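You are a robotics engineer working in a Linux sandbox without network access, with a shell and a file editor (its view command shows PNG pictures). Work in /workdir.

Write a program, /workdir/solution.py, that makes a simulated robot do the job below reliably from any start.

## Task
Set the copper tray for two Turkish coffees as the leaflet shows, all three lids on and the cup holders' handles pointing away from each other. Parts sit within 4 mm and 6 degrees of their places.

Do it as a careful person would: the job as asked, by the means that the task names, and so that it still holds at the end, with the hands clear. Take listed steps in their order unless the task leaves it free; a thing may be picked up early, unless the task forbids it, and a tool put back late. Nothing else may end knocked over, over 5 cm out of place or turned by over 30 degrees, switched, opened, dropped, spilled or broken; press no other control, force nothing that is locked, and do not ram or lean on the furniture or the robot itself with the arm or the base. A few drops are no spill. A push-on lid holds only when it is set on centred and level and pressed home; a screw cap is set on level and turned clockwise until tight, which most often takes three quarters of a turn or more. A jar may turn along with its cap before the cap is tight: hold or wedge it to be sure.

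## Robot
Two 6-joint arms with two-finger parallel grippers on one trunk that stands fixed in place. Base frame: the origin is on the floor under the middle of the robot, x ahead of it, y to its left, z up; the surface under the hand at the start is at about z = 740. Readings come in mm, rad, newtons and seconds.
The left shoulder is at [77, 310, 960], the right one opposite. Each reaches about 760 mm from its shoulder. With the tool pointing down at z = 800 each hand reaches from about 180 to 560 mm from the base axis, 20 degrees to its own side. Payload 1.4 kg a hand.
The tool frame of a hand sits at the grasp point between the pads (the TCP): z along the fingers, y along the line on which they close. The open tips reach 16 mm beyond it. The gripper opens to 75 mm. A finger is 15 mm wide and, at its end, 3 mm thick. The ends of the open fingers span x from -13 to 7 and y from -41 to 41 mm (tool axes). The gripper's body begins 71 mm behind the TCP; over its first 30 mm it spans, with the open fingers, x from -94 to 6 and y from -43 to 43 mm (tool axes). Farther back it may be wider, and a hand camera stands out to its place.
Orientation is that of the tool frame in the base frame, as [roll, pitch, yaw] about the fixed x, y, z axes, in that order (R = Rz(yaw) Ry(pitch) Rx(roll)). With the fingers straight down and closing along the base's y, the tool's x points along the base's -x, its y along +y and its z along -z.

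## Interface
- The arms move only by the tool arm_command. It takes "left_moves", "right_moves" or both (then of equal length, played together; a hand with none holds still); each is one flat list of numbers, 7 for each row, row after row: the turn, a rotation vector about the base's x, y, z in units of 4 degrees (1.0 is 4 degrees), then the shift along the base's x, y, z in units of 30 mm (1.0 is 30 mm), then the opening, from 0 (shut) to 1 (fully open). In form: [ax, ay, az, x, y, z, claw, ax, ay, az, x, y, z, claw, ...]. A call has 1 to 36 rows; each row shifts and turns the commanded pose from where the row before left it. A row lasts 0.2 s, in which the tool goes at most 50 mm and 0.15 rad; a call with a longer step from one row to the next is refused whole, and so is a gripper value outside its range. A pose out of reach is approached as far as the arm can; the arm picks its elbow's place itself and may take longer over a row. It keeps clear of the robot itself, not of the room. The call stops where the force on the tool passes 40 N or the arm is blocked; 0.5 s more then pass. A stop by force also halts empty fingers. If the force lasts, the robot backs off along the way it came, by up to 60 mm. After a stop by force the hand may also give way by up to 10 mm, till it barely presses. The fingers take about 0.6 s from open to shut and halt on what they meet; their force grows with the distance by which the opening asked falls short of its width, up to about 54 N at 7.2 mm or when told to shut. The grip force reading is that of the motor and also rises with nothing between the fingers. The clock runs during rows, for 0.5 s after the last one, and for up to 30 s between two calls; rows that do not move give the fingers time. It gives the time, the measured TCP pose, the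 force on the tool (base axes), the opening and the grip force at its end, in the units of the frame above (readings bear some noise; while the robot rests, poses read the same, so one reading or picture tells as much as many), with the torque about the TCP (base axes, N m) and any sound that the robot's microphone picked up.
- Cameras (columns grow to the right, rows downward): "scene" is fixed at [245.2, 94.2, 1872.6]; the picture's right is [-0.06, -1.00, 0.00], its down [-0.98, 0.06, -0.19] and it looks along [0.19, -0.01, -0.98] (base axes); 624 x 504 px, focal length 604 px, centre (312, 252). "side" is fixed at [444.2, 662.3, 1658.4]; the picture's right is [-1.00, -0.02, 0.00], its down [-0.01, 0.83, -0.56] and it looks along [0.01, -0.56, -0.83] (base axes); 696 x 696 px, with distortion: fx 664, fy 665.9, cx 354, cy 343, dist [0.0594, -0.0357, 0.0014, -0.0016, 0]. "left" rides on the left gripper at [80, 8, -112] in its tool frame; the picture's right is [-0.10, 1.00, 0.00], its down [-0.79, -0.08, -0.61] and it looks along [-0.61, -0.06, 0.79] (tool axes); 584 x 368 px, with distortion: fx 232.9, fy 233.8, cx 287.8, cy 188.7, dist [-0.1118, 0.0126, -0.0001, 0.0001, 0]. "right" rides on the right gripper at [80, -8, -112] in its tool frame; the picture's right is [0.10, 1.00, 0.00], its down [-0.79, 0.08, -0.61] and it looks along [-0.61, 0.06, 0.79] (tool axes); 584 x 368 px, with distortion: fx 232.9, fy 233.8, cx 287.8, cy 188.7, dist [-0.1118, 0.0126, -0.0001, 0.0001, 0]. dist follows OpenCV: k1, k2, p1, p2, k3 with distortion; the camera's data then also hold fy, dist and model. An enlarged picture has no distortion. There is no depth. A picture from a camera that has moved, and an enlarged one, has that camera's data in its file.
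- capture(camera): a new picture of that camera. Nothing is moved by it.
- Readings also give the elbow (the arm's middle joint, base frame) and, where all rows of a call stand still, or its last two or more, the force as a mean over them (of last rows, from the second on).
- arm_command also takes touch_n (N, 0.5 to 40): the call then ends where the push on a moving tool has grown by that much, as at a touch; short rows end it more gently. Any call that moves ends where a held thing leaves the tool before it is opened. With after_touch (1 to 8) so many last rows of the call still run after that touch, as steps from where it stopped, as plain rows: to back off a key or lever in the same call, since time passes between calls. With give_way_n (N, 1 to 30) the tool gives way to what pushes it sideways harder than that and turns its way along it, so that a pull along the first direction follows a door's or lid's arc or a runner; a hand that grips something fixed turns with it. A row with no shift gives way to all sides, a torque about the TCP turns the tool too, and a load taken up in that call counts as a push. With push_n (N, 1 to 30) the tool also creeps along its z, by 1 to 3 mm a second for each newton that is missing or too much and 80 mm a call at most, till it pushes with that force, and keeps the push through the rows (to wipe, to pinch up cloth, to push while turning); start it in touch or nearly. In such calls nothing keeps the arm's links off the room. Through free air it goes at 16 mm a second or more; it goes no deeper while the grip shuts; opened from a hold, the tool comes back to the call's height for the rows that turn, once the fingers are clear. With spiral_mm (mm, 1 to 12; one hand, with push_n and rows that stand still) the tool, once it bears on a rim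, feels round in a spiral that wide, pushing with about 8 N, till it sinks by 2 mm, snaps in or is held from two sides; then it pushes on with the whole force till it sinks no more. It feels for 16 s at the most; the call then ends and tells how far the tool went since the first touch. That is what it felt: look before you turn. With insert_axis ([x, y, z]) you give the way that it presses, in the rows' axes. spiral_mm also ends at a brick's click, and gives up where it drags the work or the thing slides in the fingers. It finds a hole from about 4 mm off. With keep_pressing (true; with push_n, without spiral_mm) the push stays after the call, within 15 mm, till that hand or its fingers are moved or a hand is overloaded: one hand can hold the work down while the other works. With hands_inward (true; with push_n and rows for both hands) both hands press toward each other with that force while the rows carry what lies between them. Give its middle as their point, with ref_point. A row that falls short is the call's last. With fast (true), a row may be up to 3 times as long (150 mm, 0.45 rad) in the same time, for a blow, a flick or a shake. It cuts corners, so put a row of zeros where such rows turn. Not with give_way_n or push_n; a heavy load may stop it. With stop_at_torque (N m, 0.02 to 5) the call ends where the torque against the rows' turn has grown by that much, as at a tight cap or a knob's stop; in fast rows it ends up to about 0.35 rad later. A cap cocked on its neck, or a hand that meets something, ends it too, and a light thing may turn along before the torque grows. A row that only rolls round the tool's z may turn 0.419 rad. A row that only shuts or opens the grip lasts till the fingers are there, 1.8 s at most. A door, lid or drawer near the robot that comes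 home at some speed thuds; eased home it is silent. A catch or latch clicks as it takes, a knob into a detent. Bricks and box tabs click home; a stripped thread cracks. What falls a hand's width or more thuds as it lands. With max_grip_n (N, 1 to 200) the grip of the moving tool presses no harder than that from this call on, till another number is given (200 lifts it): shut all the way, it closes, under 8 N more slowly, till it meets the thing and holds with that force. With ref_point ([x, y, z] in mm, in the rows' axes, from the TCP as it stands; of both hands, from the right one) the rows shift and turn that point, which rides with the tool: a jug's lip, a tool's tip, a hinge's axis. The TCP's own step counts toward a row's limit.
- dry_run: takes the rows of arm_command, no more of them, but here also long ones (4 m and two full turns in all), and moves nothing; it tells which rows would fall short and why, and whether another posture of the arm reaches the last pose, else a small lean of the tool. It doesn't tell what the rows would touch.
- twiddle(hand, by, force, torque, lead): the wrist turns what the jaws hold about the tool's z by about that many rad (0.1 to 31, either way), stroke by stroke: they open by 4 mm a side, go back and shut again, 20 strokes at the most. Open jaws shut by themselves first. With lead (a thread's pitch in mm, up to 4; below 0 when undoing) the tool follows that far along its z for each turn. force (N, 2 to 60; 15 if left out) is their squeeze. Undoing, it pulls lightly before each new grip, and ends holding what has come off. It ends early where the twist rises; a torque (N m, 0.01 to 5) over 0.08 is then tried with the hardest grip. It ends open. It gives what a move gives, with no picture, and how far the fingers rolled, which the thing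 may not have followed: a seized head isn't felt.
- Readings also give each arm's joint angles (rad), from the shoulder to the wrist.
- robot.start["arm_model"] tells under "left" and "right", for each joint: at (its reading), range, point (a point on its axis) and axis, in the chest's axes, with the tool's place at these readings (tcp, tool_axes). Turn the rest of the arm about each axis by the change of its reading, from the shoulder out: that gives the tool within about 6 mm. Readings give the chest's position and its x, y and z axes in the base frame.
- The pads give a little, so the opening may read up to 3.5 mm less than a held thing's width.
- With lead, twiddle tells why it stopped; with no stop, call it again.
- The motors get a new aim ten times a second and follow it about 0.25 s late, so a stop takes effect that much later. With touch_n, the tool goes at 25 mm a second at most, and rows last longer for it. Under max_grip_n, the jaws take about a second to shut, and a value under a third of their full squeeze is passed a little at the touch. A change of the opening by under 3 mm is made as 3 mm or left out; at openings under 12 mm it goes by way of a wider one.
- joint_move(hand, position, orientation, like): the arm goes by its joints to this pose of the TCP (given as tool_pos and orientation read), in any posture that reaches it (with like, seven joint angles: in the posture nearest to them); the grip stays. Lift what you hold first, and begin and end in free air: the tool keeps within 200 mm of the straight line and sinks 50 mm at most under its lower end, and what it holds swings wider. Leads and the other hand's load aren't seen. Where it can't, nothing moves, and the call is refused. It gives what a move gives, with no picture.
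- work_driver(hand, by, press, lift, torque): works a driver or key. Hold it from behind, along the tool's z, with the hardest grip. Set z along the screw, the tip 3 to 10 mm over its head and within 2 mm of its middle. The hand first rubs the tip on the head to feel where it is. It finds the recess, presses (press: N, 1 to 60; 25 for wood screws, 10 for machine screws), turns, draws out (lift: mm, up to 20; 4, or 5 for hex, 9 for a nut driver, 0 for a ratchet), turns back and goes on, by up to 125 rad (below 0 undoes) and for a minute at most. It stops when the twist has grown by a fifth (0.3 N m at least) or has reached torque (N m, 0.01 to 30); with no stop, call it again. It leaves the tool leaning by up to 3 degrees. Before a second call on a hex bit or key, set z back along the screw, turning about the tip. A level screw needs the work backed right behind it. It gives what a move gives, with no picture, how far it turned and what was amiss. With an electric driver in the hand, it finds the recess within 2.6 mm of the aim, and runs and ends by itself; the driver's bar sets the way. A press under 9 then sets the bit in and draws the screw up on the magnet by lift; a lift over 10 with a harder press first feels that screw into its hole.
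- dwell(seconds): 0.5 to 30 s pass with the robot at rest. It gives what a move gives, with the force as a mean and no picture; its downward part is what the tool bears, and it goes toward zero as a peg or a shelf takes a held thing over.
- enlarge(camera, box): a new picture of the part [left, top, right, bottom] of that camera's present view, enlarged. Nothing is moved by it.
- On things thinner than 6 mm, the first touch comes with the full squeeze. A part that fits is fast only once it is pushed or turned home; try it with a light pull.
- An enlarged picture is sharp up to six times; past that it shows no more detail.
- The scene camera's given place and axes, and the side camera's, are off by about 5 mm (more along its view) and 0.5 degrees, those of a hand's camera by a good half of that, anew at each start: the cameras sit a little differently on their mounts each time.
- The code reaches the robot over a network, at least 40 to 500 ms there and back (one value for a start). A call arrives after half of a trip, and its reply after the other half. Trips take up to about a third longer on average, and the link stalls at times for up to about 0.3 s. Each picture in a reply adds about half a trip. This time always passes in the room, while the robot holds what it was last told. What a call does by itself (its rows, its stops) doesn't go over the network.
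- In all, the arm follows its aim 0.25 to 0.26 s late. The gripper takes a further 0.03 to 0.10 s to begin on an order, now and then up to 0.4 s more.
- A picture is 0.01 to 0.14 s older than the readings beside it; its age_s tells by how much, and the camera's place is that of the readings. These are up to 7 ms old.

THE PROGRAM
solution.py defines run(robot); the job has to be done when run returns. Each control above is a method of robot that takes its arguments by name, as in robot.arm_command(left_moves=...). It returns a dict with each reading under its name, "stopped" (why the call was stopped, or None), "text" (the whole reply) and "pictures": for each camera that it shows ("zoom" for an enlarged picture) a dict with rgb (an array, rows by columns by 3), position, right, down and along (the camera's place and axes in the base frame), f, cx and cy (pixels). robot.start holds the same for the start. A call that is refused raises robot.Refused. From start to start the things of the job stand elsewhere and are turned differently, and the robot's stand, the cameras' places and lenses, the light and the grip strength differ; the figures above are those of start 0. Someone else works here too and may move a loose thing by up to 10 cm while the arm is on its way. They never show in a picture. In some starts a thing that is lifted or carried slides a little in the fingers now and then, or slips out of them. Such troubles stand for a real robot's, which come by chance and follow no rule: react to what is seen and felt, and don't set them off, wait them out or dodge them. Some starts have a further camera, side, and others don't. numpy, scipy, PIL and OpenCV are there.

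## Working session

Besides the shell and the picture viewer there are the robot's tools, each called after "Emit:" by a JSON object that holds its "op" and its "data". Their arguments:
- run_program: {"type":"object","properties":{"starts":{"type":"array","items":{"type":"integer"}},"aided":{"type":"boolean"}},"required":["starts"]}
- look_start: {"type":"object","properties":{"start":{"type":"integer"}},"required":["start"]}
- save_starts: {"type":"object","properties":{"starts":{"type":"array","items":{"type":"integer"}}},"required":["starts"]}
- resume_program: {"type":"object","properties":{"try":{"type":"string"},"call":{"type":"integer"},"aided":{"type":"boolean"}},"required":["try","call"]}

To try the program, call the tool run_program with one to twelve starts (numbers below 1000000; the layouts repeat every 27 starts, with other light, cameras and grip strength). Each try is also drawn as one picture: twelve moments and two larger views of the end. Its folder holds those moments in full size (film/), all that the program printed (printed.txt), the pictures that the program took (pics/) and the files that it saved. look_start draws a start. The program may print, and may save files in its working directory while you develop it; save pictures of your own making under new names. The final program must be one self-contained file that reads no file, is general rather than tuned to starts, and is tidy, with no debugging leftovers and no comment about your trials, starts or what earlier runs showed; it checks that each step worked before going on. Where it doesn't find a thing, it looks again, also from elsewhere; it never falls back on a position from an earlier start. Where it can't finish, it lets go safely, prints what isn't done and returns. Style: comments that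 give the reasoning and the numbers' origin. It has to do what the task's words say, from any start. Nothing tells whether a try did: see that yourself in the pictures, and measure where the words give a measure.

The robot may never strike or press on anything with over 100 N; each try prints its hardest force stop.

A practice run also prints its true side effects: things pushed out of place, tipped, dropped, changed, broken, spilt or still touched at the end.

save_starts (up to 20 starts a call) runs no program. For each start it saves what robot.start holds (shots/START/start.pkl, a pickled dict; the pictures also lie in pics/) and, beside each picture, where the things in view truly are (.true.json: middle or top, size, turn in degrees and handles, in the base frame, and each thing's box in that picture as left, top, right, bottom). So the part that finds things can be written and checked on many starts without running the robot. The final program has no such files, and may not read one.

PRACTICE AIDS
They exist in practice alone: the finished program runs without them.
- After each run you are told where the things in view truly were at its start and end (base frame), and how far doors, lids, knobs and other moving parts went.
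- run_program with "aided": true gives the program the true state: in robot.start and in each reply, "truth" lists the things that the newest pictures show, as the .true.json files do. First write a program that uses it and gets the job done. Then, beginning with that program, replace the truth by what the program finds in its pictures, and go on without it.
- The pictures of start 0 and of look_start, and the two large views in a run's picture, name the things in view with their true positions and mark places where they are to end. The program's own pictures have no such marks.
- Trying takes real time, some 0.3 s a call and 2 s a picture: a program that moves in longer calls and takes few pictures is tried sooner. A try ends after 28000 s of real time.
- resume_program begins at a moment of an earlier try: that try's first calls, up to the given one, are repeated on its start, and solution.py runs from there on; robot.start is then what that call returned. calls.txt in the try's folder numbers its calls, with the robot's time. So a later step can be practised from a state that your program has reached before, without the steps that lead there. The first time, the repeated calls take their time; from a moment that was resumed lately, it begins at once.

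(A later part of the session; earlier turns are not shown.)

Emit:
{"op": "run_program", "data": {"starts": [54,69,70,72,75,77,78], "aided": true}}

```text
start 54: the program ran to its end; ended at 970 s after 664 calls; force stops 0; side effects: none; picture: runs/036_start54/film.png
truly, at the start (base frame, mm): copper coffee tray middle [455.0, 69.0, 747.0], turned -179.0 degrees; metal saucer middle [441.0, 249.0, 756.0], turned -80.0 degrees; cup holder middle [423.0, 426.0, 769.0], turned 4.0 degrees; porcelain cup middle [550.0, 300.0, 770.0], turned -90.0 degrees; small cup lid middle [583.0, 441.0, 770.0], turned 106.0 degrees; small water glass middle [675.0, 380.0, 784.0], turned -8.0 degrees; metal saucer middle [403.0, -143.0, 756.0], turned 60.0 degrees; cup holder middle [445.0, -317.0, 769.0], turned -20.0 degrees; porcelain cup middle [535.0, -188.0, 770.0], turned 24.0 degrees; small cup lid middle [543.0, -266.0, 770.0], turned -88.0 degrees; small water glass middle [649.0, -373.0, 760.0], turned -178.0 degrees; footed sweet bowl middle [643.0, 305.0, 770.0], turned -90.0 degrees; large sweet lid middle [632.0, -158.0, 776.0], turned -88.0 degrees; cup board middle [545.0, 355.0, 744.0], turned -90.0 degrees; sweets board middle [536.0, -211.0, 744.0], turned -88.0 degrees
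truly, at the end (base frame, mm): copper coffee tray middle [455.0, 69.0, 747.0], turned -179.0 degrees; metal saucer middle [542.0, 109.0, 752.0], turned -127.0 degrees; cup holder middle [551.0, 109.0, 769.0], turned 1.0 degrees; porcelain cup middle [541.0, 109.0, 784.0], turned 36.0 degrees; small cup lid middle [542.0, 109.0, 823.0], turned -157.0 degrees; small water glass middle [375.0, 10.0, 780.0], turned -142.0 degrees; metal saucer middle [367.0, 106.0, 752.0], turned 149.0 degrees; cup holder middle [357.0, 105.0, 769.0], turned -178.0 degrees; porcelain cup middle [366.0, 106.0, 784.0], turned 105.0 degrees; small cup lid middle [366.0, 106.0, 823.0], turned 2.0 degrees; small water glass middle [539.0, 13.0, 780.0], turned 6.0 degrees; footed sweet bowl middle [457.0, 32.0, 766.0], turned 146.0 degrees; large sweet lid middle [456.0, 32.0, 810.0], turned -103.0 degrees
Done: the tray is set.
real time 1384.2060418128967

start 69: the program ran to its end; ended at 1085 s after 813 calls; force stops 0; side effects: none; picture: runs/036_start69/film.png
truly, at the start (base frame, mm): copper coffee tray middle [522.0, 17.0, 747.0], turned -91.0 degrees; metal saucer middle [430.0, 309.0, 756.0], turned 19.0 degrees; cup holder middle [467.0, 473.0, 761.0], turned -34.0 degrees; porcelain cup middle [542.0, 241.0, 770.0], turned -90.0 degrees; small cup lid middle [545.0, 311.0, 770.0], turned -10.0 degrees; small water glass middle [624.0, 339.0, 784.0], turned -166.0 degrees; metal saucer middle [397.0, -233.0, 755.0], turned 171.0 degrees; cup holder middle [430.0, -347.0, 769.0], turned -118.0 degrees; porcelain cup middle [548.0, -243.0, 770.0], turned -24.0 degrees; small cup lid middle [546.0, -359.0, 770.0], turned 73.0 degrees; small water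 glass middle [711.0, -445.0, 760.0], turned -158.0 degrees; footed sweet bowl middle [635.0, 246.0, 770.0], turned -90.0 degrees; large sweet lid middle [641.0, -198.0, 776.0], turned 43.0 degrees; cup board middle [537.0, 296.0, 744.0], turned -90.0 degrees
truly, at the end (base frame, mm): copper coffee tray middle [522.0, 17.0, 747.0], turned -91.0 degrees; metal saucer middle [486.0, 107.0, 752.0], turned 29.0 degrees; cup holder middle [487.0, 115.0, 769.0], turned 89.0 degrees; porcelain cup middle [486.0, 106.0, 784.0], turned 69.0 degrees; small cup lid middle [487.0, 107.0, 823.0], turned -6.0 degrees; small water glass middle [583.0, 98.0, 780.0], turned 87.0 degrees; metal saucer middle [483.0, -71.0, 752.0], turned -139.0 degrees; cup holder middle [483.0, -80.0, 769.0], turned -92.0 degrees; porcelain cup middle [482.0, -71.0, 784.0], turned -6.0 degrees; small cup lid middle [482.0, -70.0, 823.0], turned -39.0 degrees; small water glass middle [579.0, -65.0, 780.0], turned -138.0 degrees; footed sweet bowl middle [558.0, 16.0, 766.0], turned -171.0 degrees; large sweet lid middle [558.0, 16.0, 810.0], turned 48.0 degrees
Trouble: the bowl lid or a thing near it is not where it was
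Trouble: the glass does not go down into its place
! infinite stance inf [280. 360. 740.]
Done: the tray is set.
real time 1615.2143058776855

start 70: the program ran to its end; ended at 1169 s after 710 calls; force stops 0; side effects: none; picture: runs/036_start70/film.png
truly, at the start (base frame, mm): copper coffee tray middle [505.0, 65.0, 747.0], turned -90.0 degrees; metal saucer middle [440.0, 324.0, 756.0], turned -93.0 degrees; cup holder middle [422.0, 437.0, 769.0], turned -115.0 degrees; porcelain cup middle [533.0, 309.0, 770.0], turned -93.0 degrees; small cup lid middle [539.0, 418.0, 770.0], turned -93.0 degrees; small water glass middle [637.0, 448.0, 784.0], turned -118.0 degrees; metal saucer middle [457.0, -180.0, 756.0], turned -90.0 degrees; cup holder middle [314.0, -143.0, 761.0], turned 147.0 degrees; porcelain cup middle [550.0, -170.0, 770.0], turned -90.0 degrees; small cup lid middle [512.0, -328.0, 770.0], turned -117.0 degrees; small water glass middle [661.0, -304.0, 784.0], turned 19.0 degrees; footed sweet bowl middle [616.0, 362.0, 770.0], turned -81.0 degrees; large sweet lid middle [679.0, -199.0, 776.0], turned -155.0 degrees; sweets board middle [545.0, -225.0, 744.0], turned -90.0 degrees; cup board middle [531.0, 364.0, 744.0], turned -93.0 degrees
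truly, at the end (base frame, mm): copper coffee tray middle [505.0, 65.0, 747.0], turned -90.0 degrees; metal saucer middle [467.0, 154.0, 752.0], turned -76.0 degrees; cup holder middle [467.0, 163.0, 769.0], turned 90.0 degrees; porcelain cup middle [466.0, 153.0, 784.0], turned 66.0 degrees; small cup lid middle [466.0, 153.0, 823.0], turned 32.0 degrees; small water glass middle [563.0, 146.0, 780.0], turned 108.0 degrees; metal saucer middle [468.0, -24.0, 752.0], turned -84.0 degrees; cup holder middle [467.0, -32.0, 769.0], turned -91.0 degrees; porcelain cup middle [467.0, -22.0, 784.0], turned -69.0 degrees; small cup lid middle [467.0, -23.0, 823.0], turned -82.0 degrees; small water glass middle [564.0, -17.0, 780.0], turned 0.0 degrees; footed sweet bowl middle [540.0, 64.0, 766.0], turned -120.0 degrees; large sweet lid middle [539.0, 65.0, 810.0], turned 174.0 degrees
Trouble: the bowl or a thing near it is not where it was
Done: the tray is set.
real time 1707.1126472949982

start 72: the program ran to its end; ended at 1029 s after 698 calls; force stops 0; side effects: none; picture: runs/036_start72/film.png
truly, at the start (base frame, mm): copper coffee tray middle [479.0, 62.0, 747.0], turned -164.0 degrees; metal saucer middle [457.0, 310.0, 756.0], turned -90.0 degrees; cup holder middle [354.0, 430.0, 761.0], turned -93.0 degrees; porcelain cup middle [559.0, 309.0, 770.0], turned 82.0 degrees; small cup lid middle [566.0, 391.0, 770.0], turned 114.0 degrees; small water glass middle [653.0, 376.0, 784.0], turned -1.0 degrees; metal saucer middle [430.0, -153.0, 756.0], turned -86.0 degrees; cup holder middle [433.0, -299.0, 769.0], turned -23.0 degrees; porcelain cup middle [550.0, -170.0, 770.0], turned -90.0 degrees; small cup lid middle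 [567.0, -317.0, 770.0], turned -42.0 degrees; small water glass middle [686.0, -293.0, 784.0], turned 87.0 degrees; footed sweet bowl middle [642.0, 265.0, 770.0], turned 19.0 degrees; large sweet lid middle [640.0, -192.0, 776.0], turned -78.0 degrees; cup board middle [545.0, 355.0, 744.0], turned -90.0 degrees
truly, at the end (base frame, mm): copper coffee tray middle [479.0, 62.0, 747.0], turned -164.0 degrees; metal saucer middle [384.0, 73.0, 752.0], turned -141.0 degrees; cup holder middle [563.0, 123.0, 769.0], turned 12.0 degrees; porcelain cup middle [553.0, 121.0, 784.0], turned 60.0 degrees; small cup lid middle [553.0, 122.0, 823.0], turned 1.0 degrees; small water glass middle [575.0, 28.0, 780.0], turned -64.0 degrees; metal saucer middle [553.0, 122.0, 752.0], turned -49.0 degrees; cup holder middle [376.0, 70.0, 769.0], turned -162.0 degrees; porcelain cup middle [384.0, 73.0, 784.0], turned 117.0 degrees; small cup lid middle [384.0, 74.0, 823.0], turned -145.0 degrees; small water glass middle [416.0, -16.0, 780.0], turned 44.0 degrees; footed sweet bowl middle [490.0, 26.0, 766.0], turned -79.0 degrees; large sweet lid middle [490.0, 27.0, 810.0], turned -127.0 degrees
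Done: the tray is set.
real time 1483.2933576107025

start 75: the program ran to its end; ended at 1119 s after 791 calls; force stops 0; side effects: none; picture: runs/036_start75/film.png
truly, at the start (base frame, mm): copper coffee tray middle [517.0, 16.0, 747.0], turned -90.0 degrees; metal saucer middle [457.0, 260.0, 756.0], turned -90.0 degrees; cup holder middle [440.0, 414.0, 769.0], turned 175.0 degrees; porcelain cup middle [550.0, 250.0, 770.0], turned -90.0 degrees; small cup lid middle [557.0, 391.0, 770.0], turned -60.0 degrees; small water glass middle [680.0, 345.0, 784.0], turned 156.0 degrees; metal saucer middle [398.0, -198.0, 756.0], turned -92.0 degrees; cup holder middle [412.0, -383.0, 769.0], turned -29.0 degrees; porcelain cup middle [499.0, -212.0, 770.0], turned 124.0 degrees; small cup lid middle [550.0, -330.0, 770.0], turned -90.0 degrees; small water glass middle [621.0, -348.0, 784.0], turned 64.0 degrees; footed sweet bowl middle [647.0, 224.0, 770.0], turned 164.0 degrees; large sweet lid middle [643.0, -225.0, 776.0], turned -90.0 degrees; sweets board middle [545.0, -275.0, 744.0], turned -90.0 degrees; cup board middle [545.0, 305.0, 744.0], turned -90.0 degrees; teal t-shirt middle [666.0, 561.0, 771.0], its own corners (two of the hem, then the upper outer ends) [[700.0, 533.0, 742.0], [642.0, 544.0, 741.0], [580.0, 529.0, 741.0], [714.0, 598.0, 741.0]], the middle of its top edge [609.0, 576.0, 762.0], 20% lying open
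truly, at the end (base frame, mm): copper coffee tray middle [517.0, 16.0, 747.0], turned -90.0 degrees; metal saucer middle [479.0, -71.0, 752.0], turned -129.0 degrees; cup holder middle [481.0, 114.0, 769.0], turned 89.0 degrees; porcelain cup middle [480.0, 105.0, 784.0], turned 100.0 degrees; small cup lid middle [615.0, 234.0, 772.0], turned -141.0 degrees; small water glass middle [577.0, 98.0, 780.0], turned 102.0 degrees; metal saucer middle [481.0, 105.0, 752.0], turned -160.0 degrees; cup holder middle [479.0, -80.0, 769.0], turned -91.0 degrees; porcelain cup middle [479.0, -71.0, 784.0], turned 49.0 degrees; small cup lid middle [480.0, -71.0, 823.0], turned -25.0 degrees; small water glass middle [575.0, -66.0, 780.0], turned 96.0 degrees; footed sweet bowl middle [553.0, 17.0, 766.0], turned 114.0 degrees; large sweet lid middle [553.0, 17.0, 810.0], turned -43.0 degrees
Trouble: the left arm was stopped: stopped in row 9 (left hand): the held thing left the tool; the commanded pose is now the measured one
Trouble: the cup lid or a thing near it is not where it was
Trouble: the cup lid or a thing near it is not where it was
Trouble: the cup lid or a thing near it is not where it was
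Trouble: the cup lid or a thing near it is not where it was
Trouble: the cup lid or a thing near it is not where it was
Trouble: the cup lid or a thing near it is not where it was
Not done: cup lid
real time 1498.864512205124

start 77: the program ran to its end; ended at 1121 s after 790 calls; force stops 0; side effects: none; picture: runs/036_start77/film.png
truly, at the start (base frame, mm): copper coffee tray middle [505.0, 65.0, 747.0], turned -90.0 degrees; metal saucer middle [410.0, 309.0, 756.0], turned -171.0 degrees; cup holder middle [412.0, 449.0, 769.0], turned 121.0 degrees; porcelain cup middle [535.0, 269.0, 770.0], turned 21.0 degrees; small cup lid middle [542.0, 408.0, 770.0], turned 2.0 degrees; small water glass middle [617.0, 423.0, 784.0], turned -84.0 degrees; metal saucer middle [457.0, -180.0, 756.0], turned -90.0 degrees; cup holder middle [285.0, -148.0, 761.0], turned 76.0 degrees; porcelain cup middle [656.0, -35.0, 762.0], turned -2.0 degrees; small cup lid middle [527.0, -296.0, 770.0], turned -2.0 degrees; small water glass middle [678.0, -387.0, 760.0], turned -4.0 degrees; footed sweet bowl middle [628.0, 318.0, 770.0], turned -84.0 degrees; large sweet lid middle [637.0, -203.0, 776.0], turned -143.0 degrees; sweets board middle [545.0, -225.0, 744.0], turned -90.0 degrees; cup board middle [525.0, 357.0, 744.0], turned -84.0 degrees
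truly, at the end (base frame, mm): copper coffee tray middle [505.0, 65.0, 747.0], turned -90.0 degrees; metal saucer middle [468.0, -25.0, 752.0], turned 150.0 degrees; cup holder middle [467.0, 162.0, 769.0], turned 91.0 degrees; porcelain cup middle [467.0, 153.0, 784.0], turned 111.0 degrees; small cup lid middle [468.0, 153.0, 823.0], turned -123.0 degrees; small water glass middle [565.0, 147.0, 780.0], turned 167.0 degrees; metal saucer middle [468.0, 154.0, 752.0], turned -107.0 degrees; cup holder middle [467.0, -33.0, 769.0], turned -91.0 degrees; porcelain cup middle [468.0, -24.0, 784.0], turned -59.0 degrees; small cup lid middle [468.0, -25.0, 823.0], turned 168.0 degrees; small water glass middle [564.0, -16.0, 780.0], turned 106.0 degrees; footed sweet bowl middle [540.0, 65.0, 766.0], turned -111.0 degrees; large sweet lid middle [539.0, 64.0, 810.0], turned -119.0 degrees
Trouble: the cup lid or a thing near it is not where it was
Done: the tray is set.
real time 1569.485735654831

start 78: the program ran to its end; ended at 822 s after 615 calls; force stops 0; side effects: none; picture: runs/036_start78/film.png
truly, at the start (base frame, mm): copper coffee tray middle [482.0, 89.0, 747.0], turned -14.0 degrees; metal saucer middle [404.0, 296.0, 756.0], turned 7.0 degrees; cup holder middle [416.0, 450.0, 769.0], turned 31.0 degrees; porcelain cup middle [550.0, 300.0, 770.0], turned -90.0 degrees; small cup lid middle [550.0, 410.0, 770.0], turned -90.0 degrees; small water glass middle [668.0, 458.0, 784.0], turned -110.0 degrees; metal saucer middle [430.0, -156.0, 756.0], turned 68.0 degrees; cup holder middle [371.0, -325.0, 761.0], turned -114.0 degrees; porcelain cup middle [544.0, -96.0, 764.0], turned -148.0 degrees; small cup lid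 middle [550.0, -280.0, 770.0], turned -90.0 degrees; small water glass middle [473.0, -319.0, 784.0], turned -155.0 degrees; footed sweet bowl middle [635.0, 318.0, 770.0], turned -175.0 degrees; large sweet lid middle [643.0, -175.0, 776.0], turned -90.0 degrees; sweets board middle [545.0, -225.0, 744.0], turned -90.0 degrees; cup board middle [545.0, 355.0, 744.0], turned -90.0 degrees
truly, at the end (base frame, mm): copper coffee tray middle [482.0, 89.0, 747.0], turned -14.0 degrees; metal saucer middle [389.0, 73.0, 752.0], turned 8.0 degrees; cup holder middle [569.0, 30.0, 769.0], turned -13.0 degrees; porcelain cup middle [388.0, 73.0, 784.0], turned 76.0 degrees; small cup lid middle [559.0, 34.0, 823.0], turned -100.0 degrees; small water glass middle [576.0, 125.0, 780.0], turned -114.0 degrees; metal saucer middle [560.0, 31.0, 752.0], turned 47.0 degrees; cup holder middle [379.0, 76.0, 769.0], turned 166.0 degrees; porcelain cup middle [559.0, 33.0, 784.0], turned 135.0 degrees; small cup lid middle [388.0, 74.0, 823.0], turned 76.0 degrees; small water glass middle [417.0, 165.0, 780.0], turned 171.0 degrees; footed sweet bowl middle [491.0, 123.0, 766.0], turned 104.0 degrees; large sweet lid middle [491.0, 124.0, 810.0], turned -34.0 degrees
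Trouble: the cup lid or a thing near it is not where it was
Done: the tray is set.
real time 1183.6132287979126
```

```bash
cd /workdir/runs; grep -v "^      =" 036_start75/log.txt | grep -B3 -A200 "left the tool" | grep -v "sits\|TOP" | awk '/SURVEY/{n=split($0,a,";"); print "SURVEY" a[n]; next}{print}' | cut -c1-190 | head -24; echo; grep -v "^      =" 036_start69/log.txt | grep -B22 -A8 "does not go down" | cut -c1-150
```

```text
   trim [-0.6 -0.5  0.7] -> [-0.6  0.8  0.7] 4
   fingers 0 gap 11.0
   L138 c632 eye [0. 0. 0.] [0. 0. 0.] | cup lid[-0.1 -0.8  0.2][0.2 0.  0. ] | cup lid:0.80/62
Trouble: the left arm was stopped: stopped in row 9 (left hand): the held thing left the tool; the commanded pose is now the measured one
   fingers 0 gap 0.4
   fingers 25.799999999999997 gap 26.2
SURVEY cup lid[608, 233, 774] 0.71/0.88 T53 MISSING []
CHOOSE c659 t1329 cup lid [608.  233.4 774.5] left cost 2.5 lean 29 saucer- None
   L139 c662 eye [-0.5  0.3  0.4] [-0.2 -0.1 -0.1] | cup lid[ 0.5  0.6 -4.1][ 0.1 -6.6 -7.5] | tray:0.49/215 saucer:0.78/62 cup:0.66/41 holder:0.74/111 glass:0.56/132 cup lid:0.48/122
   L140 c665 eye [-0.6 -1.5 -0.3] [ 0.2 -0.1 -0.2] | cup lid[ 1.   1.3 -2.1][ 2.6 -0.9 -2. ] | tray:0.41/189 saucer:0.73/51 cup:0.76/29 holder:0.68/93 glass:0.64/60 cup lid:0.35/110
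SEEK cup lid False 0.35->0.44 [ 6.3 -1.1 -4.2] [-5.8 -7.4 -6.8]
   L141 c665 eye [-0.1 -0.  -0. ] [ 0. -0.  0.] | cup lid[ 0.4 -0.1 -0.4][-0.3 -0.3 -0.3] | tray:0.41/189 saucer:0.73/51 cup:0.76/29 holder:0.68/93 glass:0.65/60 cup lid:0.45/121
Trouble: the cup lid or a thing near it is not where it was
   fingers 25.799999999999997 gap 26.2
SURVEY cup lid[608, 233, 774] 0.71/0.88 T53 MISSING []
CHOOSE c683 t1361 cup lid [608.  233.4 774.4] left cost 2.5 lean 30 saucer- None
   L142 c686 eye [-0.3  0.6  0.2] [-0.2 -0.1 -0. ] | cup lid[ 0.6  0.4 -4.1][ 0.6 -7.8 -9.3] | tray:0.48/207 saucer:0.79/60 cup:0.68/40 holder:0.75/106 glass:0.57/131 cup lid:0.51/127
   L143 c689 eye [-0.8 -1.6 -0.1] [ 0.2 -0.1 -0.2] | cup lid[ 1.6  1.6 -1.9][ 1.9 -1.7 -2.6] | tray:0.39/178 saucer:0.76/48 cup:0.74/30 holder:0.73/66 glass:0.65/56 cup lid:0.39/112
Trouble: the cup lid or a thing near it is not where it was
   fingers 25.799999999999997 gap 26.2
SURVEY cup lid[608, 233, 775] 0.71/0.88 T53 MISSING []
CHOOSE c707 t1392 cup lid [607.9 233.4 774.5] left cost 2.5 lean 31 saucer- None
   L144 c710 eye [ 0.4  0.3 -0. ] [ 0.1 -0.4  0.1] |  | tray:0.75/108 saucer:0.72/70 saucer:0.41/64 bowl lid:0.84/54 cup lid:0.77/45 cup:0.77/46 cup:0.30/23 holder:0.73/81 bowl:0.74/93 holde
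   L145 c713 eye [ 0.6 -1.   0.8] [ 0.1  0.1 -0.4] |  | tray:0.71/150 saucer:0.77/98 saucer:0.58/88 bowl lid:0.83/106 cup lid:0.78/108 cup:0.78/73 cup:0.30/30 holder:0.62/139 glass:0.40/125 

   L54 c271 eye [-0.  0.  0.] [-0. -0. -0.] | glass[ 0.1 -0.1  0.2][ 0.5  0.4 -0.1] | tray:0.62/226 glass:0.48/18 bowl:0.73/94 bowl lid:0.64/67 glass:
   L55 c274 eye [ 0.1 -0.2 -0.2] [ 0.2 -0.   0.1] | glass[-0.1  0.   0.2][0.2 0.2 0.2] | tray:0.60/229 glass:0.55/34 bowl:0.75/107 bowl lid:0.72/63 gl
   trim [-2.6 -2.  -9.8] -> [-2.4 -0.9 -9.8] 4
   L56 c280 eye [-0.1  0.3 -0.1] [-0. -0.  0.] | glass[-0. -0. -0.][ 0. -0. -0.] | tray:0.61/228 glass:0.46/35 bowl:0.75/107 bowl lid:0.68/61 glass:0.
   trim [-2.3 -1.5 -9.7] -> [-1.7 -1.7 -9.9] 4
   L57 c286 eye [-0.  -0.2 -0.1] [-0. -0.  0.] | glass[-0.  -0.1 -0. ][ 0.1  0.1 -0. ] | tray:0.61/229 glass:0.47/37 bowl:0.75/107 bowl lid:0.70/61 gl
   trim [-1.6 -1.3 -9.8] -> [-1.2 -1.1 -9.9] 4
   L58 c293 eye [-0.3  0.9  0.7] [ 0.  -0.1  0.1] | glass[-0. -0.  0.][-0.1 -0.2  0. ] | tray:0.62/222 glass:0.48/27 bowl:0.76/106 bowl lid:0.71/68 gl
   L59 c296 eye [-0.2  0.1 -1. ] [-0.  0.  0.] | glass[-0. -0. -0.][-0.1 -0.   0. ] | tray:0.61/227 glass:0.52/32 bowl:0.75/106 bowl lid:0.69/66 glass
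   trim [-3.  -1.7 -9.6] -> [-1.9 -2.1 -9.6] 4
   L60 c303 eye [ 0.2 -0.2  0.1] [ 0.1  0.  -0. ] | glass[-0.  0.  0.][0.2 0.1 0.1] | tray:0.60/229 glass:0.56/34 bowl:0.75/107 bowl lid:0.71/63 glass
   trim [-2.2 -1.9 -9.7] -> [-1.6 -1.4 -9.6] 4
   L61 c309 eye [ 0.  -0.   0.2] [ 0.1  0.  -0. ] | glass[-0. -0. -0.][ 0.1  0.1 -0.1] | tray:0.60/228 glass:0.52/35 bowl:0.76/107 bowl lid:0.71/61 gl
   trim [-1.5 -1.4 -9.7] -> [-1.2 -1.9 -9.9] 4
   L62 c316 eye [-0.1  0.4  0.4] [-0.1 -0.1 -0. ] | glass[-0.  -0.   0.1][-0.1 -0.1  0. ] | tray:0.63/222 glass:0.45/26 bowl:0.76/106 bowl lid:0.71/69
   L63 c319 eye [ 0.  -0.5 -0.6] [0.  0.1 0. ] | glass[-0.1  0.  -0. ][-0.   0.1  0.2] | tray:0.61/228 glass:0.52/34 bowl:0.75/108 bowl lid:0.71/65 gl
   trim [ -2.6  -1.1 -10.2] -> [-1.6 -0.8 -9.9] 4
   L64 c325 eye [-0.1  0.2 -0.1] [ 0. -0. -0.] | glass[ 0.  -0.1  0. ][ 0.  -0.1 -0.2] | tray:0.61/229 glass:0.48/36 bowl:0.77/107 bowl lid:0.69/60 gl
   trim [-1.6 -1.1 -9.8] -> [-1.2 -0.8 -9.9] 4
   L65 c331 eye [ 0.   0.  -0.1] [-0. -0.  0.] | glass[-0. -0.  0.][ 0.1  0.1 -0. ] | tray:0.61/229 glass:0.48/37 bowl:0.75/107 bowl lid:0.69/60 glass
   trim [-1.2 -1.  -9.8] -> [-0.7 -1.9 -9.7] 4
   L66 c338 eye [-0.   0.3  0.6] [ 0.1 -0.1  0. ] | glass[-0.  0. -0.][-0.3 -0.3  0. ] | tray:0.63/220 glass:0.45/28 bowl:0.76/107 bowl lid:0.71/72 gl
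Trouble: the glass does not go down into its place
   fingers 0 gap 43.5
! infinite stance inf [280. 360. 740.]
   L67 c343 eye [ 0.5 -1.8  0.4] [-0.2 -0.2 -0.2] | glass[ 0.2 -0.1 -0.2][-1.3 -0.8 -0.5] | tray:0.43/308 saucer:0.85/40 glass:0.45/124
SEEK glass True 0.45->0.69 [-8.7 -8.5 -7.1] [-6.   8.  -0.1]
   L68 c343 eye [ 0.1 -0.   0. ] [-0. -0.  0.] | glass[ 0.  -0.1  0. ][ 0.   0.1 -0.1] | tray:0.43/308 saucer:0.85/40 glass:0.69/122
   L69 c346 eye [ 0.  -0.2 -0.5] [ 0.1 -0.1 -0. ] | glass[-0. -0.  0.][ 0.1 -0.3  0. ] | tray:0.38/277 saucer:0.75/31 glass:0.69/120
   trim [-0.1  0.8 -7.8] -> [ 0.1  0.3 -8.2] 4
   L70 c353 eye [0.2 0.4 0.1] [0.  0.  0.1] | glass[-0. -0.  0.][ 0.   0.2 -0. ] | tray:0.43/280 saucer:0.78/29 glass:0.67/119
```

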